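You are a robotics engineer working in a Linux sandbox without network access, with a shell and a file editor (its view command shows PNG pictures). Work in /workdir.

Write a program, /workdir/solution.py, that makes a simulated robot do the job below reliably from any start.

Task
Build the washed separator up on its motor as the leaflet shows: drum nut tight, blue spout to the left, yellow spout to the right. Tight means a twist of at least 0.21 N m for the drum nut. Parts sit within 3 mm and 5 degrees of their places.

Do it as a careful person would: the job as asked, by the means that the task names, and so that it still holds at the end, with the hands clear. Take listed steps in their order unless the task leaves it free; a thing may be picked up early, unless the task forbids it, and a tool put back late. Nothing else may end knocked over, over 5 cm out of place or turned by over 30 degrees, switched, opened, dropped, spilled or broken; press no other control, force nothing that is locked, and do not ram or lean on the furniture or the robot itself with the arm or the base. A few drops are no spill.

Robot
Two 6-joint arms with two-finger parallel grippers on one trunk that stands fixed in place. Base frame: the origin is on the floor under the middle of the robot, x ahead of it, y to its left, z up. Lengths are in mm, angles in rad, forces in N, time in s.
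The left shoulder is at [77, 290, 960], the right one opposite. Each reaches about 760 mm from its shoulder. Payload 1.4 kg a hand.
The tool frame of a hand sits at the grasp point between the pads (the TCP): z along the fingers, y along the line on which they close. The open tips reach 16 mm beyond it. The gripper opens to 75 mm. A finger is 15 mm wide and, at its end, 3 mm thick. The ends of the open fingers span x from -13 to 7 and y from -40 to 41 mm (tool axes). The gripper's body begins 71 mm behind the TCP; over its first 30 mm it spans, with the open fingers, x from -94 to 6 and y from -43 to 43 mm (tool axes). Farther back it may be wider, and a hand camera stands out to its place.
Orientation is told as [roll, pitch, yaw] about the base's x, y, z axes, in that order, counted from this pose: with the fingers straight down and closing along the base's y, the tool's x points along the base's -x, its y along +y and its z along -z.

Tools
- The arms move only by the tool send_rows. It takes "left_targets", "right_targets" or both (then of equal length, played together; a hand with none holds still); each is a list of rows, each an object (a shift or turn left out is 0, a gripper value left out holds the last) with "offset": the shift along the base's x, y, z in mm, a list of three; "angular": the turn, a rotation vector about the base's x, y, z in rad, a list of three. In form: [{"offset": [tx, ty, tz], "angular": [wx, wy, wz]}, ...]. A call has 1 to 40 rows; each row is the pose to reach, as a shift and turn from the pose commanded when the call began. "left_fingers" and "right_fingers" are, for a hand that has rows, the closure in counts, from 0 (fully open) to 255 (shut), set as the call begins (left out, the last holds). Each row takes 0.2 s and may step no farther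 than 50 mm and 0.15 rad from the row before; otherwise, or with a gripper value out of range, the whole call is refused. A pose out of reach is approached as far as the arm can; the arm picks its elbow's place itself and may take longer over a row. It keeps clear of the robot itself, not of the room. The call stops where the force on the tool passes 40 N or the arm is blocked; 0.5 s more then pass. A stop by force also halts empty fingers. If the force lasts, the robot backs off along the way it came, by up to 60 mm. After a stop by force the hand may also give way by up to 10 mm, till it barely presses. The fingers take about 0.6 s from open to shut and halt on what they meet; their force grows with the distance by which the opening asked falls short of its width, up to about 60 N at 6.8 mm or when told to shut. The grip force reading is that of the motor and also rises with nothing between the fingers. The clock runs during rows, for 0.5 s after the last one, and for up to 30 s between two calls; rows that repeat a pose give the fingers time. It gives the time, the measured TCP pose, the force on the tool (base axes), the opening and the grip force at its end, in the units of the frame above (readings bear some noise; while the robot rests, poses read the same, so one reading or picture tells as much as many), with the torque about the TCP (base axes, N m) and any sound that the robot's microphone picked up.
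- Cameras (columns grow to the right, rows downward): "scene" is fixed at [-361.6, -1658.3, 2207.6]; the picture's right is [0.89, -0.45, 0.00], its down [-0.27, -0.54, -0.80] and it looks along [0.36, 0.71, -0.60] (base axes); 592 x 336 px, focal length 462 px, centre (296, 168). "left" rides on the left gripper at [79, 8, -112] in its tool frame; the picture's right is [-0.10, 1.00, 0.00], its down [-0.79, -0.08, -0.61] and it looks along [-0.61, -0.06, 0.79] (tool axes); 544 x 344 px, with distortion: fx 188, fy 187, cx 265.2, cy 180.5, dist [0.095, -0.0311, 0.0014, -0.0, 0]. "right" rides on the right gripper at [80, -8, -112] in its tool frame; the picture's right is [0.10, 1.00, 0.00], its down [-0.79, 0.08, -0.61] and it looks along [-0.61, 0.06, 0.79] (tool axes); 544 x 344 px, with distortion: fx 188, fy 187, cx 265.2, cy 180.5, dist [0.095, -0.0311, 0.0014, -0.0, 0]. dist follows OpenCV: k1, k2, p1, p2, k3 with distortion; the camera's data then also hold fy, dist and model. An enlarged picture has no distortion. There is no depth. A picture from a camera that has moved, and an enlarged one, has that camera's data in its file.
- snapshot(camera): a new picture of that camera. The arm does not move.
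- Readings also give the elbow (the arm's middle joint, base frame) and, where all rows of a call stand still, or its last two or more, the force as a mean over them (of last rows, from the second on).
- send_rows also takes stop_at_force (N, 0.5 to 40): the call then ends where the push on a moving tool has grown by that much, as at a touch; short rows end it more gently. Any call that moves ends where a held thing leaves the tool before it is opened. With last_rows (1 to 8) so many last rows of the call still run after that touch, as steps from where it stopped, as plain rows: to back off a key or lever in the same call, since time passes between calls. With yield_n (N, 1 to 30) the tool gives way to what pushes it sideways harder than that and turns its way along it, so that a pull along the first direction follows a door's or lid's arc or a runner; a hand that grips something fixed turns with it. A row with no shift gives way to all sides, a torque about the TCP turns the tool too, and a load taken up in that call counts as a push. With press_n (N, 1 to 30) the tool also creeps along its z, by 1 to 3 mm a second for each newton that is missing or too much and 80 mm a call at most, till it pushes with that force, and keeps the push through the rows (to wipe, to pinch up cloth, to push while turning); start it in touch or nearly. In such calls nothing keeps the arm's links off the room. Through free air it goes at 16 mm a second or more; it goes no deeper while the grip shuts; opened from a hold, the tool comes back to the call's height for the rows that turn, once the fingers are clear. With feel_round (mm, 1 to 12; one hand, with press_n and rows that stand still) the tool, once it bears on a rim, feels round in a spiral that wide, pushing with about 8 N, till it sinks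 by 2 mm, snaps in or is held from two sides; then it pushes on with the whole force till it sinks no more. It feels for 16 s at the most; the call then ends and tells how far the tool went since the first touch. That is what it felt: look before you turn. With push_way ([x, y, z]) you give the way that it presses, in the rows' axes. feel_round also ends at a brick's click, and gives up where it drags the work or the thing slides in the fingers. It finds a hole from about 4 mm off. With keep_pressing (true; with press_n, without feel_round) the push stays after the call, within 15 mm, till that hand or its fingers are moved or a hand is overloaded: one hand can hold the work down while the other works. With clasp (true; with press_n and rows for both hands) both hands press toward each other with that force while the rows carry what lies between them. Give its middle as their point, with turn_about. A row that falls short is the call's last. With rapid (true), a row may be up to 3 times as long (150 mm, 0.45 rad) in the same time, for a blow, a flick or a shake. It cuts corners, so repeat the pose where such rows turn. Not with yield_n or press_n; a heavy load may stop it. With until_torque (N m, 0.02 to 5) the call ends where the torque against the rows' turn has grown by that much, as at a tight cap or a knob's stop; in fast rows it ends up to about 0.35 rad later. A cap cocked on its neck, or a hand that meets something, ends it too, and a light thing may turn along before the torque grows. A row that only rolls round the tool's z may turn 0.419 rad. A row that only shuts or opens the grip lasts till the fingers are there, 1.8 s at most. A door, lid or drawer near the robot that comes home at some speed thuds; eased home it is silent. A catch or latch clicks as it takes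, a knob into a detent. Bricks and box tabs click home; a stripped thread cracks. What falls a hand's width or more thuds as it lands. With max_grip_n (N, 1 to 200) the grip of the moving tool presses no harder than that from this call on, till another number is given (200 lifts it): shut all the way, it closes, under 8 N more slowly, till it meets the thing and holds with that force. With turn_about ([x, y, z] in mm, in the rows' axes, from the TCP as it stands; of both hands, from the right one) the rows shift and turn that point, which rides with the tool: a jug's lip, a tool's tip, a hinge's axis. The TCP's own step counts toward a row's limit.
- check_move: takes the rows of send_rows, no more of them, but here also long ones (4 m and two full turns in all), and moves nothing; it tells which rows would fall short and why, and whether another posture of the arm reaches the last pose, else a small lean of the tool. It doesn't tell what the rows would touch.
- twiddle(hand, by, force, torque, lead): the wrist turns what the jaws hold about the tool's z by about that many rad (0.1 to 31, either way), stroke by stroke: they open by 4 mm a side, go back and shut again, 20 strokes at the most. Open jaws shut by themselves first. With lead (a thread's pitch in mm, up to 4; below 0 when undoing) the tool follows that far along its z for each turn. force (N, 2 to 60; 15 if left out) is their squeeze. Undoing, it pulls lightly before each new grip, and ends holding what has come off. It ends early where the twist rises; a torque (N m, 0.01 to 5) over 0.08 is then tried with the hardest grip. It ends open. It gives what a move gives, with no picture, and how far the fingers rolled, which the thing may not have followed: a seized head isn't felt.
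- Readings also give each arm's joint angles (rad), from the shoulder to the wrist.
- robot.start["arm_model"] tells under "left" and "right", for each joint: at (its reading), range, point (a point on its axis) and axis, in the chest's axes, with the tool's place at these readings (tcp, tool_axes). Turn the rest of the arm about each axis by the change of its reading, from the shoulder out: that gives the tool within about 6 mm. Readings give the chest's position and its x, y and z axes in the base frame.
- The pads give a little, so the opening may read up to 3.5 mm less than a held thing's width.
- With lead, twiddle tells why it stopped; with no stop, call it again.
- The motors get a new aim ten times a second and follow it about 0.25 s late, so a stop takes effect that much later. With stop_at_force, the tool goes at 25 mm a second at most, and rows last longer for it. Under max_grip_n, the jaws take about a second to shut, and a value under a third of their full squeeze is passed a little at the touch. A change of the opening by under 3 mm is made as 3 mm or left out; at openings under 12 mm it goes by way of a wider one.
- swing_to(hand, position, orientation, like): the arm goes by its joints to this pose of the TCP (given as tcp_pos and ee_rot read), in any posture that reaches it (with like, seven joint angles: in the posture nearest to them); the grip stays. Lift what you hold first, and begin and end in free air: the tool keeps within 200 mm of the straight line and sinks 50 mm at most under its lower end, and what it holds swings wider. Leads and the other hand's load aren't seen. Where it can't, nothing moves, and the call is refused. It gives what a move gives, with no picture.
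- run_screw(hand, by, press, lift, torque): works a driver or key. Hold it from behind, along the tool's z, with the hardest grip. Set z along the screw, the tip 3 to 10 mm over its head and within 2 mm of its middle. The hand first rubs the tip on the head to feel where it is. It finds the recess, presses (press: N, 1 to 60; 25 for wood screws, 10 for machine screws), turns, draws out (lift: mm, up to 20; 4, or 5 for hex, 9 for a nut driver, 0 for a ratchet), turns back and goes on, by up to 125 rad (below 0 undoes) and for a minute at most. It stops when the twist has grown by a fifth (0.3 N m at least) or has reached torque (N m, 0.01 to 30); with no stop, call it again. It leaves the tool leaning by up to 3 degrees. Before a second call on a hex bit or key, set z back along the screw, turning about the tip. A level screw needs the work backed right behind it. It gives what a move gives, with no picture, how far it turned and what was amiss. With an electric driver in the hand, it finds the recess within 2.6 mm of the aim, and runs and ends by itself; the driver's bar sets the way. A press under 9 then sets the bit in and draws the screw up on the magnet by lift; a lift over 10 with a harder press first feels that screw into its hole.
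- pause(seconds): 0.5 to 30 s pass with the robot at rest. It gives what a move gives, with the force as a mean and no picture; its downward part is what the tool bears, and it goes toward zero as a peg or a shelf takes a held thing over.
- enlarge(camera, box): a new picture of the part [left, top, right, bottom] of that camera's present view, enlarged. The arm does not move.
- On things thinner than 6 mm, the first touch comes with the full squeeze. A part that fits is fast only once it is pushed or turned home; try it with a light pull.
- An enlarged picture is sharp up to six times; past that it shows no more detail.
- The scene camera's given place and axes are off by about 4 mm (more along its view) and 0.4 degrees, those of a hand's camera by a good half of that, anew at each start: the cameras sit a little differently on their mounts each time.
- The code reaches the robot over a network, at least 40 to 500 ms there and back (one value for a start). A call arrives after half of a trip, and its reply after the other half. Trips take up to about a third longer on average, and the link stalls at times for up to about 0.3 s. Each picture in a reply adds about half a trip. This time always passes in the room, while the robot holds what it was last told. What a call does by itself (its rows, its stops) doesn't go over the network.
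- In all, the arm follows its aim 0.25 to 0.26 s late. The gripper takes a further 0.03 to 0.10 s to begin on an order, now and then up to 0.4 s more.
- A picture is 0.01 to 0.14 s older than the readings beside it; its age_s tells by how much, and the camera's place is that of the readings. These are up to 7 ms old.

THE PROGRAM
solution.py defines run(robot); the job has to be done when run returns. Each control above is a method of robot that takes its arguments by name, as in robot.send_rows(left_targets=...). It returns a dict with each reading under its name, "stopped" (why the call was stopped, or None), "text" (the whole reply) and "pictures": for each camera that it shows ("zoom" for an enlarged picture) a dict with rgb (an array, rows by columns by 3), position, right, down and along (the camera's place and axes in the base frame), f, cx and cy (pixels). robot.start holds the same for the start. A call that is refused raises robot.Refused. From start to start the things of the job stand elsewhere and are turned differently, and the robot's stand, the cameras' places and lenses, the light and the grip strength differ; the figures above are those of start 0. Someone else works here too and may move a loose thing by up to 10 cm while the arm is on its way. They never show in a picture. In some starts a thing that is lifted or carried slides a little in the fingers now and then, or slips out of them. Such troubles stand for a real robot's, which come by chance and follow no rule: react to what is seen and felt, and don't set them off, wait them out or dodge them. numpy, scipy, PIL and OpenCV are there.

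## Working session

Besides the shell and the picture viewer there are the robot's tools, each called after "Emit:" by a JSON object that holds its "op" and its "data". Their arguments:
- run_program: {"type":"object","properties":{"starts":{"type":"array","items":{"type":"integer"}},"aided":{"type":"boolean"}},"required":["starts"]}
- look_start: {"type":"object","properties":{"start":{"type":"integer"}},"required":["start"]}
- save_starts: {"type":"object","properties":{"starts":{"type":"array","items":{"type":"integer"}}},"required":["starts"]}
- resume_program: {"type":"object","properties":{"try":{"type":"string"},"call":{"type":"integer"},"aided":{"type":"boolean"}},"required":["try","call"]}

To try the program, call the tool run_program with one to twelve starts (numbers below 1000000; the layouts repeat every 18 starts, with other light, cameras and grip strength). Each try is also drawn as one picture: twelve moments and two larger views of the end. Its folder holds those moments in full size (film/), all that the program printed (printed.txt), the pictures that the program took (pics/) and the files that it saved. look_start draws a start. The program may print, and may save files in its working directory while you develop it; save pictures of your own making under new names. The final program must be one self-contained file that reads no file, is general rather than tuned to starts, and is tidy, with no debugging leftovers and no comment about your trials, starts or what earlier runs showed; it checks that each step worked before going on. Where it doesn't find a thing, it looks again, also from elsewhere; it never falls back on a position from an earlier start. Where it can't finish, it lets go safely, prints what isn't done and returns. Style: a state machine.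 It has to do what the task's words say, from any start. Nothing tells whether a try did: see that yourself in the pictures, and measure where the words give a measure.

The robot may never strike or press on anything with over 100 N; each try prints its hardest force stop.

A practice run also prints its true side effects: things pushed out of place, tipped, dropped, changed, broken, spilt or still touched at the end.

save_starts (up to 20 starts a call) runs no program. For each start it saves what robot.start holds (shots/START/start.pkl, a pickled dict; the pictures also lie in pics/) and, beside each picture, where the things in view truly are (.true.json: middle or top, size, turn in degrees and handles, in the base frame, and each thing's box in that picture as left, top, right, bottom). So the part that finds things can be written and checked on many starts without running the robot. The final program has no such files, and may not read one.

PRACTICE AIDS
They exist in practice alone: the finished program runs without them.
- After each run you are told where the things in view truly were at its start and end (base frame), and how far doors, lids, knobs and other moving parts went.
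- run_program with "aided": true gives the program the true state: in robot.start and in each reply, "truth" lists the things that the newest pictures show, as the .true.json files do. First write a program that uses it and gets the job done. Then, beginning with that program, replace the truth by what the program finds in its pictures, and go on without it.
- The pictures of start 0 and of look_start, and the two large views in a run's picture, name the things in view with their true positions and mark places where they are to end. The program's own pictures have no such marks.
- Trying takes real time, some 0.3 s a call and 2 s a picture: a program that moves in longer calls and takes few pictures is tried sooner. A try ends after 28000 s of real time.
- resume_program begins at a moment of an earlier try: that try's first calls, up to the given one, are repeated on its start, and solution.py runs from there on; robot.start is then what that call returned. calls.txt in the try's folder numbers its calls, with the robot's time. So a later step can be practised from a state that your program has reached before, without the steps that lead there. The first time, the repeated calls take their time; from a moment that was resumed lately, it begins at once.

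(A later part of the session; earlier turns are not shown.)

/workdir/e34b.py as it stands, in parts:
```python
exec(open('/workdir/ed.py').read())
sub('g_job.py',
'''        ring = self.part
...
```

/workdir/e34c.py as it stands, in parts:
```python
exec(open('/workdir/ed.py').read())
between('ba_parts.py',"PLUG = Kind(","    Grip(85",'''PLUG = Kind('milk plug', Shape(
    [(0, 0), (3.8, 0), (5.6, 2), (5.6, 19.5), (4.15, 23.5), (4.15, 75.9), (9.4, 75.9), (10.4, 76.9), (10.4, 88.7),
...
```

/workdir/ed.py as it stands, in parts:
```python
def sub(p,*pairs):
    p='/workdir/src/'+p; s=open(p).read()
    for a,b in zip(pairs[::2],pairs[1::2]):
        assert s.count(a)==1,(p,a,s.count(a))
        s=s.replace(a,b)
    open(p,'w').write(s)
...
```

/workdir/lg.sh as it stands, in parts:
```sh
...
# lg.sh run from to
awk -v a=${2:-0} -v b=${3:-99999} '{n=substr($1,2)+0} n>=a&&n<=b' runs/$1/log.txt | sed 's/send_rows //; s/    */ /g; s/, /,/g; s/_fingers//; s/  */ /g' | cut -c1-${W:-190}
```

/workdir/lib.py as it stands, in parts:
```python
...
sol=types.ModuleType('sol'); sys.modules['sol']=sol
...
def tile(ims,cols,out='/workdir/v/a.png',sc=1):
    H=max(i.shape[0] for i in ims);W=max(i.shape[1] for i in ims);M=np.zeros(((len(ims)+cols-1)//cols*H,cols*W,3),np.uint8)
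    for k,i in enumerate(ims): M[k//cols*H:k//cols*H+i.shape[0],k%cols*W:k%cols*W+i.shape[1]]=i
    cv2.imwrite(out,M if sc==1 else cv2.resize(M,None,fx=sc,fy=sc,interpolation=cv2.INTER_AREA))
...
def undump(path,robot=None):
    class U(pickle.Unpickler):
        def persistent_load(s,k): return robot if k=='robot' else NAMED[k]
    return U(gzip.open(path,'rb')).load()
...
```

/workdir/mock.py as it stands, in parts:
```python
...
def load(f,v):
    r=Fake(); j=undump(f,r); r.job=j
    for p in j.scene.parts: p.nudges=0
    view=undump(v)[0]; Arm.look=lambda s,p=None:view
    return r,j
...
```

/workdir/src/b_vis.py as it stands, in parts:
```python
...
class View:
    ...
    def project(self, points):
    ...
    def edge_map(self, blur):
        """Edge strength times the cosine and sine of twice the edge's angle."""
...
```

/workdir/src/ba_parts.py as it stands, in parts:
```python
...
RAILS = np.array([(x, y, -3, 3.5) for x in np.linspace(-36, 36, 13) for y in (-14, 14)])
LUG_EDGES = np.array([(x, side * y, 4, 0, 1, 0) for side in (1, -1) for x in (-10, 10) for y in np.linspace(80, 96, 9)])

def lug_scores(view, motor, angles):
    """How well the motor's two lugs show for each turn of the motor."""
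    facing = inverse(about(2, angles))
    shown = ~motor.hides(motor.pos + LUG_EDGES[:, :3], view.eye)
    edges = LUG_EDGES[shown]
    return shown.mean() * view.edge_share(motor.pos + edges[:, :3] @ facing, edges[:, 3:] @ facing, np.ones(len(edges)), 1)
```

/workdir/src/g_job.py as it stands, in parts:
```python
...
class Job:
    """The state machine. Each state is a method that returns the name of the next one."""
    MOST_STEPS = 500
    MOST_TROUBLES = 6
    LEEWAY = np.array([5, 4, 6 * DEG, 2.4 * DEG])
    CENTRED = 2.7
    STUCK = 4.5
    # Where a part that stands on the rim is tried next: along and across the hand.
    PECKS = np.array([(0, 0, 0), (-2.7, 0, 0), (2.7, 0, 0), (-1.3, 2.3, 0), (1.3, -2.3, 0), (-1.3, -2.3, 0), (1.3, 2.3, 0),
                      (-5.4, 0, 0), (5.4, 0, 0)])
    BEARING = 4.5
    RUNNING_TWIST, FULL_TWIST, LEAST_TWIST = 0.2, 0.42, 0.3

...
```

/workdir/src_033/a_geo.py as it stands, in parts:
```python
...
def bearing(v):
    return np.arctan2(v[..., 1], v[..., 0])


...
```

Emit:
{"op": "run_program", "data": {"starts": [53,36,37,38,39,40,44,46,47,48,51,52], "aided": true}}

```text
start 53: the program ran to its end; ended at 898 s after 575 calls; force stops 0; side effects: none; picture: runs/034_start53/film.png
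truly, at the start (base frame, mm): drum base middle [314.0, 184.0, 771.0], turned 14.0 degrees; rubber ring middle [568.0, -247.0, 752.0], turned -87.0 degrees; cone disc middle [468.0, 13.0, 758.0], turned -87.0 degrees; cone disc middle [472.0, -75.0, 758.0], turned -87.0 degrees; cone disc middle [476.0, -163.0, 758.0], turned -87.0 degrees; cone disc middle [480.0, -251.0, 758.0], turned -87.0 degrees; cone disc middle [556.0, 17.0, 758.0], turned -87.0 degrees; cone disc middle [560.0, -71.0, 758.0], turned -87.0 degrees; dividing disc middle [564.0, -159.0, 763.0], turned -87.0 degrees; drum cover middle [348.0, 14.0, 754.0], turned 19.0 degrees; skim milk spout middle [367.0, 357.0, 747.0], turned 74.0 degrees; cream spout middle [622.0, 326.0, 755.0], turned -169.0 degrees; float chamber middle [327.0, 564.0, 751.0], turned 51.0 degrees; float middle [380.0, -351.0, 741.0], turned -155.0 degrees; milk bowl middle [643.0, 564.0, 769.0], turned 16.0 degrees; milk plug middle [352.0, -202.0, 780.0], turned -89.0 degrees
truly, at the end (base frame, mm): skim milk spout middle [494.0, 188.0, 846.0], turned 93.0 degrees; cream spout middle [496.0, 109.0, 882.0], turned -88.0 degrees; float chamber middle [494.0, 149.0, 922.0], turned -16.0 degrees; milk bowl middle [494.0, 150.0, 974.0], turned 16.0 degrees; milk plug middle [494.0, 150.0, 985.0], turned -51.0 degrees; plug stand middle [351.0, -200.0, 742.0], turned -89.0 degrees
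Trouble in state approach: the milk bowl is not where it was
The separator is built.
ended in None milk plug 575 calls

start 36: the program ran to its end; ended at 1126 s after 725 calls; force stops 0; side effects: none; picture: runs/034_start36/film.png
truly, at the start (base frame, mm): drum base middle [345.0, 120.0, 771.0], turned -114.0 degrees; rubber ring middle [607.0, -365.0, 752.0], turned -89.0 degrees; cone disc middle [513.0, -103.0, 758.0], turned -89.0 degrees; cone disc middle [515.0, -191.0, 758.0], turned -89.0 degrees; cone disc middle [517.0, -278.0, 758.0], turned -89.0 degrees; cone disc middle [519.0, -366.0, 758.0], turned -89.0 degrees; cone disc middle [601.0, -101.0, 758.0], turned -89.0 degrees; cone disc middle [603.0, -189.0, 758.0], turned -89.0 degrees; dividing disc middle [605.0, -277.0, 763.0], turned -89.0 degrees; drum cover middle [339.0, -24.0, 754.0], turned -107.0 degrees; skim milk spout middle [423.0, 337.0, 747.0], turned 89.0 degrees; cream spout middle [741.0, 218.0, 755.0], turned 1.0 degrees; float chamber middle [345.0, 565.0, 751.0], turned 143.0 degrees; float middle [409.0, -380.0, 741.0], turned 45.0 degrees; milk bowl middle [618.0, 567.0, 769.0], turned 147.0 degrees; milk plug middle [399.0, -225.0, 780.0], turned -78.0 degrees
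truly, at the end (base frame, mm): drum base middle [545.0, 100.0, 858.0], turned -109.0 degrees; rubber ring middle [545.0, 99.0, 837.0], turned -43.0 degrees; cone disc middle [544.0, 100.0, 860.0], turned -69.0 degrees; cone disc middle [544.0, 99.0, 854.0], turned -46.0 degrees; cone disc middle [544.0, 99.0, 848.0], turned -61.0 degrees; cone disc middle [544.0, 100.0, 857.0], turned -46.0 degrees; cone disc middle [544.0, 100.0, 851.0], turned -67.0 degrees; cone disc middle [544.0, 99.0, 845.0], turned -52.0 degrees; drum cover middle [545.0, 99.0, 863.0], turned -77.0 degrees; skim milk spout middle [544.0, 139.0, 846.0], turned 90.0 degrees; cream spout middle [545.0, 61.0, 882.0], turned -91.0 degrees; float chamber middle [546.0, 100.0, 922.0], turned 76.0 degrees; float middle [546.0, 99.0, 922.0], turned 60.0 degrees; milk bowl middle [546.0, 100.0, 974.0], turned 134.0 degrees; milk plug middle [545.0, 100.0, 985.0], turned -40.0 degrees; drum nut middle [545.0, 100.0, 893.0], turned -34.0 degrees
Trouble in state check: the blue spout does not sit right
Trouble in state insert: the milk bowl does not go in
Trouble in state insert: the milk bowl does not go in
The separator is built.
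ended in None milk plug 725 calls

start 37: the program ran to its end; ended at 1155 s after 671 calls; force stops 0; side effects: none; picture: runs/034_start37/film.png
truly, at the start (base frame, mm): drum base middle [398.0, 138.0, 771.0], turned 57.0 degrees; rubber ring middle [555.0, -309.0, 752.0], turned -97.0 degrees; cone disc middle [500.0, -36.0, 758.0], turned -97.0 degrees; cone disc middle [489.0, -123.0, 758.0], turned -97.0 degrees; cone disc middle [478.0, -211.0, 758.0], turned -97.0 degrees; cone disc middle [467.0, -298.0, 758.0], turned -97.0 degrees; cone disc middle [587.0, -47.0, 758.0], turned -97.0 degrees; cone disc middle [576.0, -134.0, 758.0], turned -97.0 degrees; dividing disc middle [565.0, -222.0, 763.0], turned -97.0 degrees; drum cover middle [358.0, 9.0, 754.0], turned -84.0 degrees; skim milk spout middle [348.0, 346.0, 747.0], turned 90.0 degrees; cream spout middle [713.0, 226.0, 755.0], turned 20.0 degrees; float chamber middle [413.0, 589.0, 751.0], turned -86.0 degrees; float middle [306.0, -112.0, 741.0], turned -142.0 degrees; milk bowl middle [609.0, 441.0, 769.0], turned 14.0 degrees; milk plug middle [355.0, -266.0, 780.0], turned -112.0 degrees
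truly, at the end (base frame, mm): drum base middle [545.0, 100.0, 858.0], turned 56.0 degrees; cone disc middle [545.0, 101.0, 845.0], turned -84.0 degrees; cone disc middle [545.0, 101.0, 854.0], turned -92.0 degrees; cone disc middle [545.0, 101.0, 848.0], turned -92.0 degrees; cone disc middle [545.0, 101.0, 851.0], turned -69.0 degrees; dividing disc middle [545.0, 101.0, 868.0], turned -70.0 degrees; drum cover middle [544.0, 100.0, 863.0], turned -62.0 degrees; skim milk spout middle [542.0, 138.0, 846.0], turned 94.0 degrees; cream spout middle [547.0, 61.0, 882.0], turned -86.0 degrees; float chamber middle [544.0, 101.0, 922.0], turned -146.0 degrees; float middle [545.0, 101.0, 922.0], turned -104.0 degrees; milk bowl middle [544.0, 101.0, 974.0], turned -55.0 degrees; milk plug middle [544.0, 101.0, 985.0], turned -74.0 degrees; plug stand middle [354.0, -263.0, 742.0], turned -112.0 degrees
The separator is built.
ended in None milk plug 671 calls

start 38: the program ran to its end; ended at 1154 s after 732 calls; force stops 0; side effects: none; picture: runs/034_start38/film.png
truly, at the start (base frame, mm): drum base middle [380.0, 136.0, 771.0], turned 129.0 degrees; rubber ring middle [570.0, -333.0, 752.0], turned -95.0 degrees; cone disc middle [507.0, -62.0, 758.0], turned -95.0 degrees; cone disc middle [499.0, -149.0, 758.0], turned -95.0 degrees; cone disc middle [491.0, -237.0, 758.0], turned -95.0 degrees; cone disc middle [482.0, -324.0, 758.0], turned -95.0 degrees; cone disc middle [595.0, -70.0, 758.0], turned -95.0 degrees; cone disc middle [587.0, -158.0, 758.0], turned -95.0 degrees; dividing disc middle [578.0, -245.0, 763.0], turned -95.0 degrees; drum cover middle [348.0, -143.0, 754.0], turned -6.0 degrees; skim milk spout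 middle [408.0, 331.0, 747.0], turned 98.0 degrees; cream spout middle [687.0, 234.0, 755.0], turned -10.0 degrees; float chamber middle [477.0, 550.0, 751.0], turned 146.0 degrees; float middle [395.0, -411.0, 741.0], turned 101.0 degrees; milk bowl middle [662.0, 429.0, 769.0], turned 3.0 degrees; milk plug middle [326.0, -285.0, 780.0], turned -66.0 degrees
truly, at the end (base frame, mm): skim milk spout middle [544.0, 138.0, 846.0], turned 93.0 degrees; cream spout middle [548.0, 59.0, 882.0], turned -88.0 degrees; float chamber middle [545.0, 99.0, 922.0], turned 94.0 degrees; milk bowl middle [545.0, 98.0, 974.0], turned -35.0 degrees; milk plug middle [545.0, 98.0, 985.0], turned -21.0 degrees; plug stand middle [326.0, -283.0, 742.0], turned -66.0 degrees
Trouble in state search: the milk plug is not to be seen
The separator is built.
ended in None milk plug 732 calls

start 39: the program ran to its end; ended at 1086 s after 661 calls; force stops 0; side effects: none; picture: runs/034_start39/film.png
truly, at the start (base frame, mm): drum base middle [431.0, 150.0, 771.0], turned 164.0 degrees; rubber ring middle [590.0, -349.0, 752.0], turned -81.0 degrees; cone disc middle [463.0, -101.0, 758.0], turned -81.0 degrees; cone disc middle [477.0, -188.0, 758.0], turned -81.0 degrees; cone disc middle [490.0, -275.0, 758.0], turned -81.0 degrees; cone disc middle [503.0, -362.0, 758.0], turned -81.0 degrees; cone disc middle [550.0, -88.0, 758.0], turned -81.0 degrees; cone disc middle [564.0, -175.0, 758.0], turned -81.0 degrees; dividing disc middle [577.0, -262.0, 763.0], turned -81.0 degrees; drum cover middle [380.0, 34.0, 754.0], turned -64.0 degrees; skim milk spout middle [462.0, 285.0, 747.0], turned -2.0 degrees; cream spout middle [690.0, 303.0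, 755.0], turned 4.0 degrees; float chamber middle [371.0, 526.0, 751.0], turned -49.0 degrees; float middle [332.0, -364.0, 741.0], turned 146.0 degrees; milk bowl middle [688.0, 488.0, 769.0], turned 105.0 degrees; milk plug middle [347.0, -245.0, 780.0], turned -94.0 degrees
truly, at the end (base frame, mm): drum base middle [545.0, 101.0, 858.0], turned 160.0 degrees; skim milk spout middle [547.0, 139.0, 846.0], turned 89.0 degrees; cream spout middle [546.0, 60.0, 882.0], turned -93.0 degrees; float chamber middle [546.0, 100.0, 922.0], turned -110.0 degrees; milk bowl middle [547.0, 99.0, 974.0], turned 44.0 degrees; milk plug middle [548.0, 99.0, 985.0], turned -56.0 degrees; plug stand middle [347.0, -245.0, 742.0], turned -94.0 degrees; drying board middle [527.0, -225.0, 750.0], turned -81.0 degrees
Trouble in state carry: the arm was stopped: stopped in row 5 (left hand): the held thing left the tool; the commanded pose is now the measured one
Trouble in state check: the yellow spout does not sit right
The separator is built.
ended in None milk plug 661 calls

start 40: the program ran to its end; ended at 1277 s after 654 calls; force stops 0; side effects: none; picture: runs/034_start40/film.png
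truly, at the start (base frame, mm): drum base middle [396.0, -190.0, 771.0], turned -134.0 degrees; rubber ring middle [591.0, -606.0, 752.0], turned -95.0 degrees; cone disc middle [527.0, -335.0, 758.0], turned -95.0 degrees; cone disc middle [519.0, -422.0, 758.0], turned -95.0 degrees; cone disc middle [511.0, -510.0, 758.0], turned -95.0 degrees; cone disc middle [504.0, -597.0, 758.0], turned -95.0 degrees; cone disc middle [615.0, -342.0, 758.0], turned -95.0 degrees; cone disc middle [607.0, -430.0, 758.0], turned -95.0 degrees; dividing disc middle [599.0, -518.0, 763.0], turned -95.0 degrees; drum cover middle [360.0, -301.0, 754.0], turned 171.0 degrees; skim milk spout middle [376.0, 63.0, 747.0], turned 106.0 degrees; cream spout middle [587.0, -5.0, 755.0], turned 13.0 degrees; float chamber middle [454.0, 316.0, 751.0], turned -12.0 degrees; float middle [340.0, -683.0, 741.0], turned 143.0 degrees; milk bowl middle [644.0, 191.0, 769.0], turned -81.0 degrees; milk plug middle [404.0, -429.0, 780.0], turned -122.0 degrees
truly, at the end (base frame, mm): cone disc middle [544.0, -200.0, 860.0], turned -50.0 degrees; drum cover middle [545.0, -201.0, 863.0], turned -174.0 degrees; skim milk spout middle [547.0, -160.0, 846.0], turned 89.0 degrees; cream spout middle [545.0, -238.0, 882.0], turned -92.0 degrees; float chamber middle [545.0, -198.0, 922.0], turned -72.0 degrees; float middle [544.0, -197.0, 922.0], turned -149.0 degrees; milk bowl middle [545.0, -198.0, 974.0], turned -69.0 degrees; milk plug middle [545.0, -198.0, 985.0], turned -84.0 degrees; drum nut middle [545.0, -200.0, 893.0], turned -27.0 degrees; plug stand middle [403.0, -429.0, 742.0], turned -122.0 degrees; drying board middle [559.0, -470.0, 750.0], turned -95.0 degrees
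Trouble in state grasp: the hand does not get to the dividing disc
Trouble in state check: the yellow spout does not sit right
The separator is built.
ended in None milk plug 654 calls

start 44: the program ran to its end; ended at 1107 s after 631 calls; force stops 0; side effects: none; picture: runs/034_start44/film.png
truly, at the start (base frame, mm): drum base middle [366.0, 181.0, 771.0], turned 87.0 degrees; rubber ring middle [557.0, -294.0, 752.0], turned -92.0 degrees; cone disc middle [477.0, -28.0, 758.0], turned -92.0 degrees; cone disc middle [475.0, -116.0, 758.0], turned -92.0 degrees; cone disc middle [472.0, -204.0, 758.0], turned -92.0 degrees; cone disc middle [469.0, -291.0, 758.0], turned -92.0 degrees; cone disc middle [565.0, -30.0, 758.0], turned -92.0 degrees; cone disc middle [563.0, -118.0, 758.0], turned -92.0 degrees; dividing disc middle [560.0, -206.0, 763.0], turned -92.0 degrees; drum cover middle [362.0, 68.0, 754.0], turned -97.0 degrees; skim milk spout middle [384.0, 354.0, 747.0], turned 99.0 degrees; cream spout middle [582.0, 280.0, 755.0], turned 178.0 degrees; float chamber middle [427.0, 547.0, 751.0], turned -104.0 degrees; float middle [318.0, -317.0, 741.0], turned -157.0 degrees; milk bowl middle [646.0, 483.0, 769.0], turned 55.0 degrees; milk plug middle [354.0, -191.0, 780.0], turned -85.0 degrees
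truly, at the end (base frame, mm): drum base middle [545.0, 150.0, 858.0], turned 92.0 degrees; cone disc middle [546.0, 151.0, 854.0], turned -72.0 degrees; cone disc middle [546.0, 151.0, 860.0], turned -65.0 degrees; cone disc middle [546.0, 150.0, 848.0], turned -79.0 degrees; cone disc middle [546.0, 151.0, 845.0], turned -87.0 degrees; dividing disc middle [546.0, 151.0, 868.0], turned -65.0 degrees; drum cover middle [545.0, 151.0, 863.0], turned -75.0 degrees; skim milk spout middle [542.0, 189.0, 846.0], turned 94.0 degrees; cream spout middle [549.0, 111.0, 882.0], turned -85.0 degrees; float chamber middle [544.0, 150.0, 922.0], turned -148.0 degrees; milk bowl middle [544.0, 151.0, 974.0], turned 14.0 degrees; milk plug middle [545.0, 151.0, 985.0], turned -40.0 degrees; drum nut middle [545.0, 150.0, 893.0], turned -8.0 degrees; plug stand middle [353.0, -190.0, 742.0], turned -86.0 degrees
The separator is built.
ended in None milk plug 631 calls

start 46: the program ran to its end; ended at 929 s after 574 calls; force stops 0; side effects: none; picture: runs/034_start46/film.png
truly, at the start (base frame, mm): drum base middle [464.0, 329.0, 771.0], turned -149.0 degrees; rubber ring middle [526.0, -261.0, 752.0], turned -98.0 degrees; cone disc middle [475.0, 12.0, 758.0], turned -98.0 degrees; cone disc middle [463.0, -75.0, 758.0], turned -98.0 degrees; cone disc middle [451.0, -162.0, 758.0], turned -98.0 degrees; cone disc middle [439.0, -250.0, 758.0], turned -98.0 degrees; cone disc middle [562.0, 0.0, 758.0], turned -98.0 degrees; cone disc middle [550.0, -87.0, 758.0], turned -98.0 degrees; dividing disc middle [538.0, -174.0, 763.0], turned -98.0 degrees; drum cover middle [318.0, 36.0, 754.0], turned -109.0 degrees; skim milk spout middle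 [338.0, 343.0, 747.0], turned 89.0 degrees; cream spout middle [632.0, 284.0, 755.0], turned -92.0 degrees; float chamber middle [352.0, 551.0, 751.0], turned 62.0 degrees; float middle [285.0, -65.0, 741.0], turned -120.0 degrees; milk bowl middle [605.0, 532.0, 769.0], turned -155.0 degrees; milk plug middle [326.0, -238.0, 780.0], turned -120.0 degrees
truly, at the end (base frame, mm): drum base middle [495.0, 150.0, 858.0], turned -176.0 degrees; skim milk spout middle [494.0, 188.0, 846.0], turned 93.0 degrees; cream spout middle [497.0, 112.0, 882.0], turned -87.0 degrees; float chamber middle [494.0, 151.0, 922.0], turned 3.0 degrees; milk bowl middle [495.0, 151.0, 974.0], turned 168.0 degrees; milk plug middle [495.0, 150.0, 985.0], turned -75.0 degrees; plug stand middle [325.0, -237.0, 742.0], turned -120.0 degrees
Trouble in state check: the milk bowl does not sit right
The separator is built.
ended in None milk plug 574 calls

start 47: the program ran to its end; ended at 969 s after 635 calls; force stops 0; side effects: none; picture: runs/034_start47/film.png
truly, at the start (base frame, mm): drum base middle [405.0, 140.0, 771.0], turned -128.0 degrees; rubber ring middle [619.0, -324.0, 752.0], turned -87.0 degrees; cone disc middle [515.0, -66.0, 758.0], turned -87.0 degrees; cone disc middle [521.0, -154.0, 758.0], turned -87.0 degrees; cone disc middle [526.0, -241.0, 758.0], turned -87.0 degrees; cone disc middle [531.0, -329.0, 758.0], turned -87.0 degrees; cone disc middle [603.0, -60.0, 758.0], turned -87.0 degrees; cone disc middle [608.0, -148.0, 758.0], turned -87.0 degrees; dividing disc middle [614.0, -236.0, 763.0], turned -87.0 degrees; drum cover middle [400.0, 9.0, 754.0], turned 108.0 degrees; skim milk spout middle [412.0, 325.0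, 747.0], turned 72.0 degrees; cream spout middle [626.0, 272.0, 755.0], turned -27.0 degrees; float chamber middle [470.0, 529.0, 751.0], turned -83.0 degrees; float middle [397.0, -353.0, 741.0], turned 179.0 degrees; milk bowl middle [664.0, 538.0, 769.0], turned -13.0 degrees; milk plug middle [318.0, -281.0, 780.0], turned -94.0 degrees
truly, at the end (base frame, mm): drum base middle [545.0, 100.0, 858.0], turned -132.0 degrees; cone disc middle [545.0, 100.0, 848.0], turned -59.0 degrees; cone disc middle [545.0, 100.0, 860.0], turned -66.0 degrees; cone disc middle [544.0, 100.0, 851.0], turned -73.0 degrees; cone disc middle [544.0, 100.0, 857.0], turned -66.0 degrees; dividing disc middle [544.0, 100.0, 868.0], turned -59.0 degrees; drum cover middle [544.0, 99.0, 863.0], turned 123.0 degrees; skim milk spout middle [547.0, 138.0, 846.0], turned 88.0 degrees; cream spout middle [546.0, 59.0, 882.0], turned -91.0 degrees; float chamber middle [546.0, 98.0, 922.0], turned -136.0 degrees; milk bowl middle [545.0, 99.0, 974.0], turned -57.0 degrees; milk plug middle [545.0, 99.0, 985.0], turned -48.0 degrees; drum nut middle [545.0, 100.0, 893.0], turned -155.0 degrees; plug stand middle [316.0, -278.0, 742.0], turned -94.0 degrees
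Trouble in state check: the milk bowl does not sit right
The separator is built.
ended in None milk plug 635 calls

start 48: the program ran to its end; ended at 1189 s after 727 calls; force stops 0; side effects: none; picture: runs/034_start48/film.png
truly, at the start (base frame, mm): drum base middle [441.0, 148.0, 771.0], turned -25.0 degrees; rubber ring middle [612.0, -303.0, 752.0], turned -84.0 degrees; cone disc middle [496.0, -49.0, 758.0], turned -84.0 degrees; cone disc middle [506.0, -137.0, 758.0], turned -84.0 degrees; cone disc middle [515.0, -224.0, 758.0], turned -84.0 degrees; cone disc middle [524.0, -312.0, 758.0], turned -84.0 degrees; cone disc middle [584.0, -40.0, 758.0], turned -84.0 degrees; cone disc middle [593.0, -128.0, 758.0], turned -84.0 degrees; dividing disc middle [602.0, -215.0, 763.0], turned -84.0 degrees; drum cover middle [332.0, 97.0, 754.0], turned 95.0 degrees; skim milk spout middle [375.0, 304.0, 747.0], turned 90.0 degrees; cream spout middle [715.0, 260.0, 755.0], turned 171.0 degrees; float chamber middle [365.0, 477.0, 751.0], turned 95.0 degrees; float middle [448.0, -425.0, 741.0], turned 160.0 degrees; milk bowl middle [661.0, 508.0, 769.0], turned -113.0 degrees; milk plug middle [340.0, -275.0, 780.0], turned -94.0 degrees
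truly, at the end (base frame, mm): drum base middle [545.0, 100.0, 858.0], turned -25.0 degrees; skim milk spout middle [543.0, 139.0, 846.0], turned 94.0 degrees; cream spout middle [546.0, 61.0, 882.0], turned -88.0 degrees; float chamber middle [545.0, 100.0, 922.0], turned 41.0 degrees; milk bowl middle [546.0, 99.0, 974.0], turned 178.0 degrees; milk plug middle [546.0, 99.0, 985.0], turned -49.0 degrees; plug stand middle [339.0, -274.0, 742.0], turned -94.0 degrees
Trouble in state check: the milk bowl does not sit right
Trouble in state check: the milk plug does not sit right
The separator is built.
ended in None milk plug 727 calls

start 51: the program ran to its end; ended at 1079 s after 701 calls; force stops 0; side effects: none; picture: runs/034_start51/film.png
truly, at the start (base frame, mm): drum base middle [433.0, 118.0, 771.0], turned -29.0 degrees; rubber ring middle [625.0, -330.0, 752.0], turned -83.0 degrees; cone disc middle [504.0, -80.0, 758.0], turned -83.0 degrees; cone disc middle [516.0, -167.0, 758.0], turned -83.0 degrees; cone disc middle [527.0, -254.0, 758.0], turned -83.0 degrees; cone disc middle [538.0, -342.0, 758.0], turned -83.0 degrees; cone disc middle [592.0, -69.0, 758.0], turned -83.0 degrees; cone disc middle [603.0, -156.0, 758.0], turned -83.0 degrees; dividing disc middle [614.0, -243.0, 763.0], turned -83.0 degrees; drum cover middle [390.0, 12.0, 754.0], turned 1.0 degrees; skim milk spout middle [393.0, 304.0, 747.0], turned 88.0 degrees; cream spout middle [577.0, 257.0, 755.0], turned -3.0 degrees; float chamber middle [464.0, 510.0, 751.0], turned -154.0 degrees; float middle [339.0, -77.0, 741.0], turned 78.0 degrees; milk bowl middle [687.0, 562.0, 769.0], turned 104.0 degrees; milk plug middle [399.0,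 -255.0, 780.0], turned -73.0 degrees
truly, at the end (base frame, mm): skim milk spout middle [544.0, 139.0, 846.0], turned 93.0 degrees; cream spout middle [549.0, 61.0, 882.0], turned -87.0 degrees; float chamber middle [547.0, 101.0, 922.0], turned 154.0 degrees; milk bowl middle [547.0, 101.0, 974.0], turned 88.0 degrees; milk plug middle [546.0, 101.0, 985.0], turned -35.0 degrees; plug stand middle [398.0, -254.0, 742.0], turned -74.0 degrees
The separator is built.
ended in None milk plug 701 calls

start 52: the program ran to its end; ended at 1173 s after 672 calls; force stops 0; side effects: none; picture: runs/034_start52/film.png
truly, at the start (base frame, mm): drum base middle [369.0, 185.0, 771.0], turned -94.0 degrees; rubber ring middle [570.0, -274.0, 752.0], turned -92.0 degrees; cone disc middle [490.0, -7.0, 758.0], turned -92.0 degrees; cone disc middle [487.0, -95.0, 758.0], turned -92.0 degrees; cone disc middle [485.0, -183.0, 758.0], turned -92.0 degrees; cone disc middle [482.0, -271.0, 758.0], turned -92.0 degrees; cone disc middle [578.0, -10.0, 758.0], turned -92.0 degrees; cone disc middle [575.0, -98.0, 758.0], turned -92.0 degrees; dividing disc middle [572.0, -186.0, 763.0], turned -92.0 degrees; drum cover middle [377.0, 92.0, 754.0], turned -9.0 degrees; skim milk spout middle [394.0, 351.0, 747.0], turned 81.0 degrees; cream spout middle [597.0, 291.0, 755.0], turned 161.0 degrees; float chamber middle [415.0, 653.0, 751.0], turned -105.0 degrees; float middle [357.0, -97.0, 741.0], turned -123.0 degrees; milk bowl middle [685.0, 589.0, 769.0], turned 59.0 degrees; milk plug middle [362.0, -188.0, 780.0], turned -64.0 degrees
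truly, at the end (base frame, mm): drum base middle [545.0, 150.0, 858.0], turned -51.0 degrees; cone disc middle [546.0, 151.0, 854.0], turned -63.0 degrees; cone disc middle [546.0, 150.0, 860.0], turned -56.0 degrees; cone disc middle [546.0, 150.0, 857.0], turned -56.0 degrees; cone disc middle [546.0, 150.0, 848.0], turned -79.0 degrees; drum cover middle [546.0, 151.0, 863.0], turned 5.0 degrees; skim milk spout middle [547.0, 189.0, 846.0], turned 88.0 degrees; cream spout middle [544.0, 111.0, 882.0], turned -92.0 degrees; float chamber middle [544.0, 151.0, 922.0], turned -164.0 degrees; float middle [542.0, 151.0, 922.0], turned -85.0 degrees; milk bowl middle [543.0, 151.0, 974.0], turned 47.0 degrees; milk plug middle [543.0, 151.0, 985.0], turned -19.0 degrees; drum nut middle [545.0, 150.0, 893.0], turned -136.0 degrees; plug stand middle [361.0, -187.0, 742.0], turned -64.0 degrees
Trouble in state approach: the drum base is not where it was
Trouble in state insert: the dividing disc does not go in
The separator is built.
ended in None milk plug 672 calls
```

```bash
cd /workdir; python3 - <<'E'
import json,glob
for s in (0,1,8,16,17,3):
    for f in sorted(glob.glob(f'/workdir/shots/{s}/pics/*.true.json'))[:3]:
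        d=json.load(open(f)); d=d if isinstance(d,list) else d.get('things',d)
        print(s,f[-20:],[ {k:v for k,v in t.items() if k!='box'} for t in d if 'motor' in t['name'] or 'separator' in t['name']][:1],len(d))
E
for s in 53 36 37 38 39 40 44 46 47 48 51 52; do echo -- $s $(python3 - <<E
exec(open('/workdir/lib.py').read())
j=undump(sorted(glob.glob('/workdir/runs/034_start$s/s/*'))[-1]); print('motor yaw',round(bearing(j.scene.motor.body.rot[:,0])/DEG,1))
E
); grep -E 'sits (blue|yellow)|== (choose|recover) (blue|yellow)| tube ' runs/034_start$s/log.txt | sed 's/believed \[[^]]*\]//; s/^\[[0-9]* [0-9]*s\] *//; s/ z\[.*tilt//; s/  */ /g; s/== [a-z]* [a-z ]*true/true/; s/\(\.[0-9][0-9]\)[0-9]*/\1/g' | paste - - - ; done
```

```text
0 s/000_left.true.json [] 16
0 /000_right.true.json [] 16
0 /000_scene.true.json [] 16
1 s/000_left.true.json [] 16
1 /000_right.true.json [] 16
1 /000_scene.true.json [] 16
8 s/000_left.true.json [] 16
8 /000_right.true.json [] 16
8 /000_scene.true.json [] 16
16 s/000_left.true.json [] 16
16 /000_right.true.json [] 16
16 /000_scene.true.json [] 16
17 s/000_left.true.json [] 16
17 /000_right.true.json [] 16
17 /000_scene.true.json [] 16
3 s/000_left.true.json [] 16
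3 /000_right.true.json [] 16
3 /000_scene.true.json [] 16
-- 53 motor yaw 2.5
tube 2.35 2.59	sits blue spout [ 1.88 0.41 -0.89] 0.2 0.8 0.89 323	true [494.0, 188.0, 846.0] 0 yaw 93.0
tube 1.69 1.90	sits yellow spout [ 0.28 -0.58 -0.46] 0.2 -0.0 0.89 379	true [496.0, 109.0, 882.0] 0 yaw -88.0
-- 36 motor yaw -2.0
tube 0.78 1.44	sits blue spout [-0.14 0.57 -0.33] 0.1 2.9 0.97 348	true [544.0, 138.0, 846.0] 0 yaw 90.0
true [544.0, 138.0, 846.0] 0 yaw 90.0	tube -0.02 0.91	sits blue spout [-0.69 0.89 -0.3 ] 0.1 2.8 0.98 348
true [543.0, 139.0, 846.0] 0 yaw 90.0	tube None -1.88	true [509.0, 332.0, 755.0] 0 yaw -16.0
tube None 0.42	sits yellow spout [ 0.46 0.63 -0.22] 0.1 1.6 0.98 380	true [544.0, 62.0, 882.0] 0 yaw -91.0
-- 37 motor yaw 3.0
tube -1.49 -1.33	sits blue spout [ 0.84 -0.76 -0.27] 0.2 1.3 0.93 346	true [543.0, 138.0, 846.0] 0 yaw 94.0
tube None -3.49	true [411.0, 231.0, 755.0] 0 yaw -13.0	tube None 2.15
sits yellow spout [-0.96 0.23 -0.3 ] 0.1 1.2 0.97 377	true [546.0, 61.0, 882.0] 0 yaw -86.0	
-- 38 motor yaw 2.3
tube 0.22 -0.09	sits blue spout [ 1.05 0.57 -0.89] 0.0 1.3 0.98 343	true [543.0, 138.0, 846.0] 0 yaw 93.0
tube None -1.06	sits yellow spout [ 1.22 -0.97 0.97] 0.1 0.3 0.94 400	true [549.0, 59.0, 882.0] 0 yaw -88.0
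-- 39 motor yaw -2.0
tube 0.22 0.67	tube -0.21 -0.12	sits blue spout [ 0.44 -0.07 -0.05] 0.2 0.7 0.95 349
true [547.0, 139.0, 846.0] 0 yaw 89.0	tube None -2.85	sits yellow spout [ 1.34 -0.81 1.12] 0.2 3.1 0.96 395
true [548.0, 59.0, 882.0] 0 yaw -89.0	true [548.0, 59.0, 882.0] 0 yaw -89.0	tube None 1.53
sits yellow spout [ 1.31 -0.01 1.95] 0.1 -0.3 0.93 376	true [546.0, 60.0, 882.0] 0 yaw -93.0	
-- 40 motor yaw -2.3
tube 2.41 2.27	sits blue spout [ 0.5 1.77 -0.27] 0.2 0.2 0.97 332	true [547.0, -160.0, 846.0] 0 yaw 88.0
tube None -1.75	sits yellow spout [ 3.51 -0.62 0.11] 0.1 0.5 0.96 389	true [547.0, -239.0, 882.0] 0 yaw -91.0
true [547.0, -239.0, 882.0] 0 yaw -91.0	tube 1.34 0.81	sits yellow spout [1.78 1.51 0.61] 0.1 -0.1 0.97 371
true [545.0, -238.0, 882.0] 0 yaw -92.0		
-- 44 motor yaw 3.0
tube 1.16 1.48	sits blue spout [ 0.74 -0.18 -1.01] 0.1 1.6 0.98 331	true [542.0, 189.0, 846.0] 0 yaw 94.0
tube None -1.40	sits yellow spout [ 1.75 0.8 -0.27] 0.2 2.2 0.89 405	true [549.0, 111.0, 882.0] 0 yaw -85.0
-- 46 motor yaw 2.5
tube 1.18 1.71	sits blue spout [ 0.54 -1.7 -0.54] 0.1 0.6 0.94 354	true [494.0, 188.0, 846.0] 0 yaw 93.0
tube 0.03 0.24	sits yellow spout [ 1.66 -0.35 1.05] 0.1 -0.0 0.96 376	true [498.0, 110.0, 882.0] 0 yaw -87.0
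-- 47 motor yaw -2.3
tube 2.60 2.47	sits blue spout [ 0.37 0.33 -0.31] 0.2 0.0 0.95 354	true [546.0, 138.0, 846.0] 0 yaw 88.0
tube None 1.09	sits yellow spout [ 1.4 -0.24 0.98] 0.1 1.1 0.95 396	true [546.0, 60.0, 882.0] 0 yaw -91.0
-- 48 motor yaw 2.5
tube -1.66 -1.11	sits blue spout [0.94 0.24 0.39] 0.1 1.5 0.95 343	true [543.0, 139.0, 846.0] 0 yaw 94.0
tube 3.53 4.00	true [402.0, 212.0, 755.0] 0 yaw -134.0	tube 0.72 1.34
sits yellow spout [ 1.34 -0.01 1.94] 0.2 -0.6 0.96 366	true [548.0, 60.0, 882.0] 0 yaw -88.0	
-- 51 motor yaw 2.8
tube -0.64 -0.39	sits blue spout [ 0.48 -0.38 -0.75] 0.0 1.0 0.92 364	true [543.0, 139.0, 846.0] 0 yaw 93.0
tube None -0.23	sits yellow spout [ 1.8 -0.11 1.01] 0.1 0.1 0.94 375	true [549.0, 60.0, 882.0] 0 yaw -88.0
-- 52 motor yaw -2.5
tube 2.10 1.77	sits blue spout [-1.56 -1.4 -0.21] 0.3 0.6 0.97 353	true [546.0, 188.0, 846.0] 0 yaw 88.0
tube None -2.69	sits yellow spout [ 2.1 -0.09 0.3 ] 0.2 1.0 0.85 378	true [546.0, 110.0, 882.0] 0 yaw -92.0
```

```bash
cd /workdir; cat > mt.py <<'E'
exec(open('/workdir/lib.py').read())
ims=[]
for s in (53,36,37,39,44,52):
    d=f'/workdir/runs/034_start{s}'; vs=[]
    for f in sorted(glob.glob(d+'/v/*.pkl'))[:40]:
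        v,fits=undump(f)
        if fits and fits[0][0].shape is MOTOR.shape and fits[0][0].support>.72 and fits[0][2][0]==8: vs.append((v,fits[0][0]))
    a=np.arange(-8,8.1,1)*DEG
    print(s,len(vs),(10*sum(lug_scores(v,f,a) for v,f in vs)).round(0).astype(int))
    # top-down mosaics at the lug's height
    xs,ys=np.meshgrid(np.arange(-110,110,.5),np.arange(40,-40,-.5))
    if s in(53,36,44):
      for v,f in vs[:6:2]:
        p=f.pos+np.stack([ys,-xs,0*xs+4],-1); px=v.project(p).astype(np.float32)
        im=cv2.remap(v.rgb[:,:,::-1].copy(),px,None,cv2.INTER_LINEAR); im[80,::4]=(0,255,0); ims.append(im)
tile(ims,3)
E
python3 mt.py
```

```text
53 6 [-3 -3 -1  0  3  7  8  6  5  6  8  8  4  1 -1 -3 -3]
36 6 [-3 -3 -1  1  4  6  9  6  6  6  7  8  4  1  0 -1 -1]
37 6 [-4 -3 -1  1  6  7  8  6  7  5  6  9  5  2  1 -1 -2]
39 6 [-3 -3 -1  1  4  7  8  5  3  2  5  8  6  3  0 -2 -2]
44 6 [-2 -2  0  2  6  7  7  4  5  8  7  9  6  3  0 -1 -1]
52 6 [-3 -3 -1  2  5  8  9  7  6  6  8  7  4  1  0 -1 -2]
```

View /workdir/v/a.png

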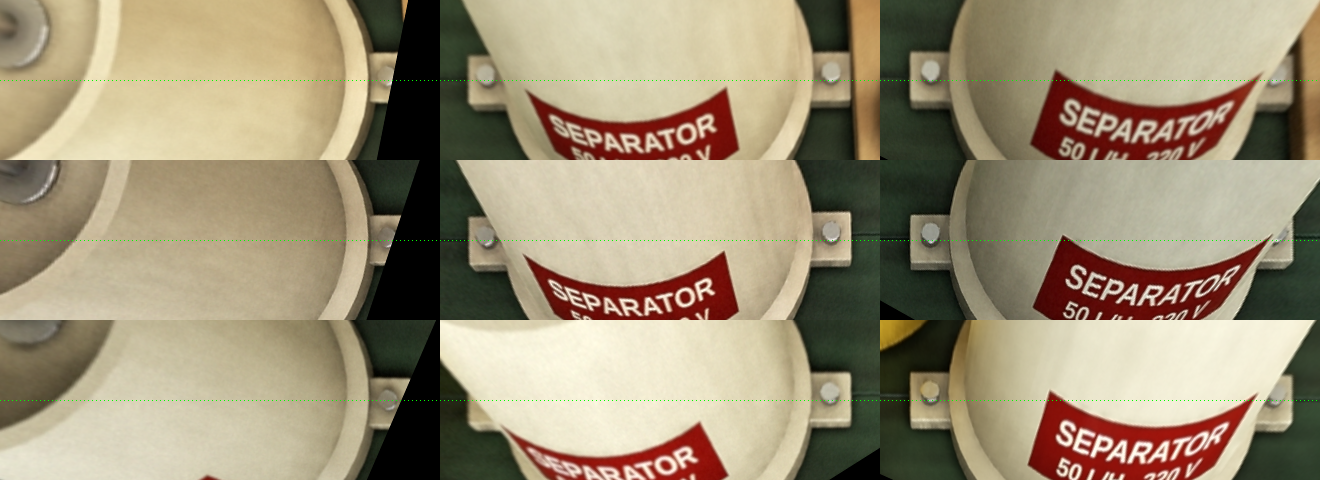

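```bash
cd /workdir; cat > mt2.py <<'E'
exec(open('/workdir/lib.py').read())
data={}
for d in sorted(glob.glob('/workdir/runs/03[34]_*')):
    vs=[]
    for f in sorted(glob.glob(d+'/v/*.pkl'))[:30]:
        v,fits=undump(f)
        if fits and fits[0][0].shape is MOTOR.shape and fits[0][0].support>.72 and fits[0][2][0]==8: vs.append((v,fits[0][0]))
        if len(vs)==6: break
    for v,f in vs: v.edge_map(1); v.image=v.rgb=None
    if len(data)<8:
        for z in (0,3,6,9):
            for x in np.arange(-18,18.1,1):
                sol.LUG_EDGES=np.array([(x, side * y, z, 0, 1, 0) for side in (1, -1) for y in np.linspace(80, 94, 9)])
                data.setdefault(('p',z),{}).setdefault(x,[]).append(sum(lug_scores(v,f,np.zeros(1)) for v,f in vs)[0])
    a=np.arange(-30,30.1,.25)*DEG; out=[]
    for e in ([(14,4),(-14,4)],[(12,6),(-12,0)],[(12,6),(-14,4)]):
        sol.LUG_EDGES=np.array([(x, side * y, z, 0, 1, 0) for side in (1, -1) for x,z in e for y in np.linspace(80, 94, 9)])
        sc=sum(lug_scores(v,f,a) for v,f in vs); out.append(f'{a[sc.argmax()]/DEG:.1f} ({sc.max():.1f})')
    print(d[-11:],int(d.split('start')[1])%18,out); data[d]=1
for z in (0,3,6,9): print(z,np.array([round(10*np.mean(v)) for v in data['p',z].values()]))
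E
python3 mt2.py
```

```text
033_start23 5 ['1.0 (1.7)', '-0.2 (1.8)', '-0.2 (1.8)']
033_start24 6 ['-0.2 (2.3)', '0.0 (2.4)', '0.0 (2.5)']
033_start26 8 ['0.2 (2.4)', '0.2 (2.5)', '0.2 (2.5)']
033_start27 9 ['0.2 (2.0)', '0.2 (2.1)', '0.2 (2.1)']
033_start28 10 ['-0.8 (2.0)', '-0.5 (2.1)', '-0.8 (2.2)']
033_start29 11 ['0.5 (2.3)', '0.2 (2.4)', '0.2 (2.4)']
033_start30 12 ['0.2 (2.3)', '0.0 (2.4)', '0.0 (2.4)']
033_start31 13 ['-0.2 (2.3)', '0.2 (2.4)', '0.0 (2.4)']
033_start32 14 ['-0.2 (2.0)', '0.0 (2.1)', '0.0 (2.2)']
033_start33 15 ['0.5 (1.9)', '0.5 (2.2)', '0.5 (2.1)']
033_start34 16 ['0.8 (1.9)', '0.0 (2.1)', '0.0 (2.1)']
033_start43 7 ['-0.8 (1.6)', '-0.5 (1.6)', '-0.5 (1.7)']
034_start36 0 ['0.5 (2.0)', '0.5 (2.1)', '0.5 (2.2)']
034_start37 1 ['0.5 (2.2)', '0.2 (2.0)', '0.2 (2.0)']
034_start38 2 ['0.0 (2.4)', '0.0 (2.6)', '0.0 (2.6)']
034_start39 3 ['0.2 (2.1)', '0.2 (2.2)', '0.2 (2.1)']
034_start40 4 ['0.2 (1.8)', '-0.2 (1.8)', '-0.2 (1.8)']
034_start44 8 ['0.2 (2.1)', '-0.2 (2.2)', '0.0 (2.2)']
034_start46 10 ['0.0 (2.1)', '-0.2 (2.1)', '-0.2 (2.1)']
034_start47 11 ['0.2 (2.3)', '0.2 (2.2)', '0.2 (2.3)']
034_start48 12 ['0.0 (2.3)', '0.0 (2.4)', '0.0 (2.5)']
034_start51 15 ['0.8 (1.8)', '0.5 (2.1)', '0.2 (2.0)']
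034_start52 16 ['0.0 (2.1)', '0.0 (2.2)', '0.0 (2.3)']
034_start53 17 ['0.0 (2.1)', '0.0 (2.1)', '0.0 (2.2)']
0 [ 3  6  9 12 14 17 22 20 16 14 12  9  5  3  2  2  2  2  0  0 -1 -3 -4 -3 -3 -2 -1  1  3  5  7  9 12 14 16 16 14]
3 [ 9 12 14 18 22 22 18 16 12  7  4  3  3  3  3  2  1 -1 -3 -4 -4 -4 -4 -3 -1  1  3  5  6  8 13 19 19 16 12 10  8]
6 [13 17 20 20 20 18 12  7  3  2  2  3  3  3  1 -2 -4 -5 -5 -5 -5 -4 -2  1  3  4  5  8 14 21 21 15 11  9  8  5  3]
9 [16 17 19 17 12  6  3  1  1  1  2  2  0 -2 -4 -5 -6 -6 -5 -5 -3  0  2  2  4  8 14 19 19 15 10  9  7  5  3  2  1]
```

```bash
cd /workdir; python3 - <<'E'
exec(open('/workdir/ed.py').read())
sub('ba_parts.py','''LUG_EDGES = np.array([(x, side * y, 4, 0, 1, 0) for side in (1, -1) for x in (-10, 10) for y in np.linspace(80, 96, 9)])''',
'''LUG_EDGES = np.array([(x, side * y, z, 0, 1, 0) for side in (1, -1) for x, z in ((-12, 0), (12, 6))
                      for y in np.linspace(80, 94, 9)])''')
sub('g_job.py','6 * DEG, 2.4 * DEG','6 * DEG, 3 * DEG')
E
for s in 53 36 37 38 39 40 44 46 47 48 51 52; do echo -- $s; grep -E '   ring |squeeze|== choose rubber' runs/034_start$s/log.txt | sed 's/believed \[[^]]*\]//; s/^\[[0-9]* [0-9]*s\] *//; s/  */ /g; s/== [a-z]* [a-z ]*true/true/; s/ tilt.*//' | paste -s -d' ' | cut -c1-420;  grep -E '   stroke ' runs/034_start$s/log.txt | awk '$6=="True"||$7>0{printf "(%.2f %s %s %s h%s) ", $4,$5,substr($6,1,1),$7,$8} END{print NR}'; done
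```

```text
-- 53
ring [-0.17 -1.68 1.34] 1.1 0.88 0.74 plan squeeze left 82 32 -96 ring [-0.05 -2.22 1.11] 1.4 0.97 0.85 ring [-0.01 -2.17 1.38] 1.5 0.84 0.78 ring [0.16 0.05 0.52] 0.1 1.0 0.81 true [495.0, 150.0, 837.0] z[835.0, 839.0]
(0.20 0.93 T 0 h1.8) (0.42 0.6 T 1 h0.8) (0.42 0.1 T 2 h0.8) 22
-- 36
ring [0.15 1.63 1.38] 1.0 0.86 0.79 plan squeeze left 82 32 85 ring [-0.02 1.6 1.61] 1.1 0.96 0.79 ring [0.04 1.64 1.63] 1.1 0.85 0.78 ring [-1.01 0.51 1.24] 1.0 0.94 0.82 true [545.0, 100.0, 837.0] z[835.0, 839.0]
(0.20 0.53 T 0 h7.8) (0.42 1.67 F 1 h7.1) (0.20 0.48 T 0 h0.0) (0.40 0.31 T 1 h0.0) (0.40 0.01 T 2 h0.0) 27
-- 37
ring [-1.67 -0.47 1.49] 1.1 0.92 0.76 plan squeeze left 15 32 -164 ring [-0.68 2.33 1.88] 0.8 0.73 0.9 ring [-1.21 -1.86 0.58] 1.4 0.73 0.9 ring [-0.41 1.3 0.56] 1.3 0.8 0.79 true [545.0, 100.0, 837.0] z[835.0, 839.0]
(0.20 0.23 T 0 h0.0) (0.42 0.84 T 1 h0.0) (0.42 0.01 T 2 h0.0) 39
-- 38
ring [-1.16 -2.7 1.23] 1.4 0.89 0.82 plan squeeze left 68 44 -113 ring [-1.2 -3.36 1.06] 1.4 0.91 0.94 ring [-1.03 -3.33 1.39] 1.6 0.94 0.78 ring [-0.43 0.53 0.46] 1.5 0.8 0.75 true [545.0, 100.0, 837.0] z[835.0, 839.0]
(0.20 0.07 T 0 h5.2) (0.42 0.13 T 1 h6.0) (0.42 1.76 F 2 h5.6) (0.20 0.05 T 0 h5.6) (0.40 0.25 T 1 h5.4) (0.40 1.76 F 2 h5.0) (0.20 0.47 T 0 h0.0) (0.38 0.45 T 1 h0.0) (0.38 0.0 T 2 h0.0) 29
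-- 39
ring [-0.26 0.85 1.4 ] 1.0 0.85 0.78 true [545.0, 101.0, 838.0] z[835.0, 840.0]
(0.20 0.75 T 0 h0.0) (0.42 0.58 T 1 h0.0) (0.42 0.08 T 2 h0.0) 22
-- 40
ring [1.64 0.87 1.54] 1.2 0.99 0.88 plan squeeze right 30 28 28 ring [1.67 0.82 1.42] 1.0 0.8 0.87 ring [1.66 0.8 1.5 ] 1.1 0.72 0.82 ring [-0.05 -0.03 0.84] 0.2 0.85 0.85 true [545.0, -200.0, 837.0] z[835.0, 839.0]
(0.20 1.27 T 0 h0.0) (0.42 0.63 T 1 h0.0) (0.42 0.09 T 2 h0.0) 23
-- 44
ring [-1.07 -2.65 1.38] 1.3 0.89 0.85 plan squeeze left 82 20 -112 ring [-1.2 -2.99 1.22] 1.1 0.86 0.91 ring [-1.19 -2.97 1.4 ] 1.3 0.89 0.88 ring [-0.43 -1.71 1.11] 1.0 0.85 0.91 plan squeeze left 75 28 -104 ring [-0.32 -1.74 1.07] 1.1 0.8 0.86 ring [-0.3 -1.71 1.4 ] 1.3 0.78 0.79 ring [-1.33 0.15 1.27] 1.4 0.82 0.83 true [545.0, 150.0, 837.0] z[835.0, 839.0]
(0.20 1.09 T 0 h0.0) (0.42 0.54 T 1 h0.0) (0.42 0.0 T 2 h0.0) 28
-- 46
ring [0.07 0.31 0.57] 0.2 0.94 0.76 true [495.0, 150.0, 837.0] z[835.0, 839.0]
(0.20 1.91 T 0 h0.0) (0.42 0.53 T 1 h0.1) (0.42 0.03 T 2 h0.1) 21
-- 47
ring [0.17 0.72 0.8 ] 0.1 0.89 0.78 true [545.0, 101.0, 837.0] z[835.0, 839.0]
(0.20 0.83 T 0 h0.0) (0.42 0.59 T 1 h0.0) (0.42 0.09 T 2 h0.0) 26
-- 48
ring [0.38 1.63 1.38] 1.0 0.99 0.74 plan squeeze left 82 28 77 ring [0.11 1.4 1.56] 0.8 0.94 0.88 ring [-2.52 1.23 2.38] 1.4 0.92 0.79 ring [0.04 0.58 1.05] 0.1 1.0 0.87 true [545.0, 101.0, 837.0] z[835.0, 839.0]
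(0.20 1.07 T 0 h1.4) (0.42 0.6 T 1 h0.8) (0.42 0.09 T 2 h0.7) 34
-- 51
ring [0.72 1.58 1.51] 1.3 0.96 0.81 plan squeeze left 68 28 66 ring [1.15 1.5 1.16] 1.2 0.92 0.76 ring [1.16 1.47 1.42] 1.3 0.86 0.76 ring [-0.13 -0.16 0.88] 0.3 0.89 0.76 true [545.0, 100.0, 837.0] z[835.0, 839.0]
(0.20 0.77 T 0 h6.1) (0.42 1.94 F 1 h7.1) (0.20 0.59 T 0 h7.0) (0.40 1.94 F 1 h6.1) (0.20 0.08 T 0 h1.4) (0.38 1.95 F 1 h2.7) (0.20 0.26 T 0 h1.2) (0.36 1.94 F 1 h0.8) (0.20 0.93 T 0 h0.0) (0.34 0.26 T 1 h0.0) (0.34 0.1 T 2 h0.0) 28
-- 52
ring [ 1.75 -0.49 1.39] 1.4 0.97 0.82 plan squeeze left 0 40 -16 ring [1.52 0.31 0.73] 1.7 0.7 0.9 ring [ 1.61 -1.28 1.16] 0.9 0.95 0.8 ring [0.26 1.4 0.72] 1.1 0.73 0.78 true [545.0, 150.0, 837.0] z[835.0, 839.0]
(0.20 0.99 T 0 h0.0) (0.42 0.5 T 1 h0.0) (0.42 0.02 T 2 h0.0) 25
```

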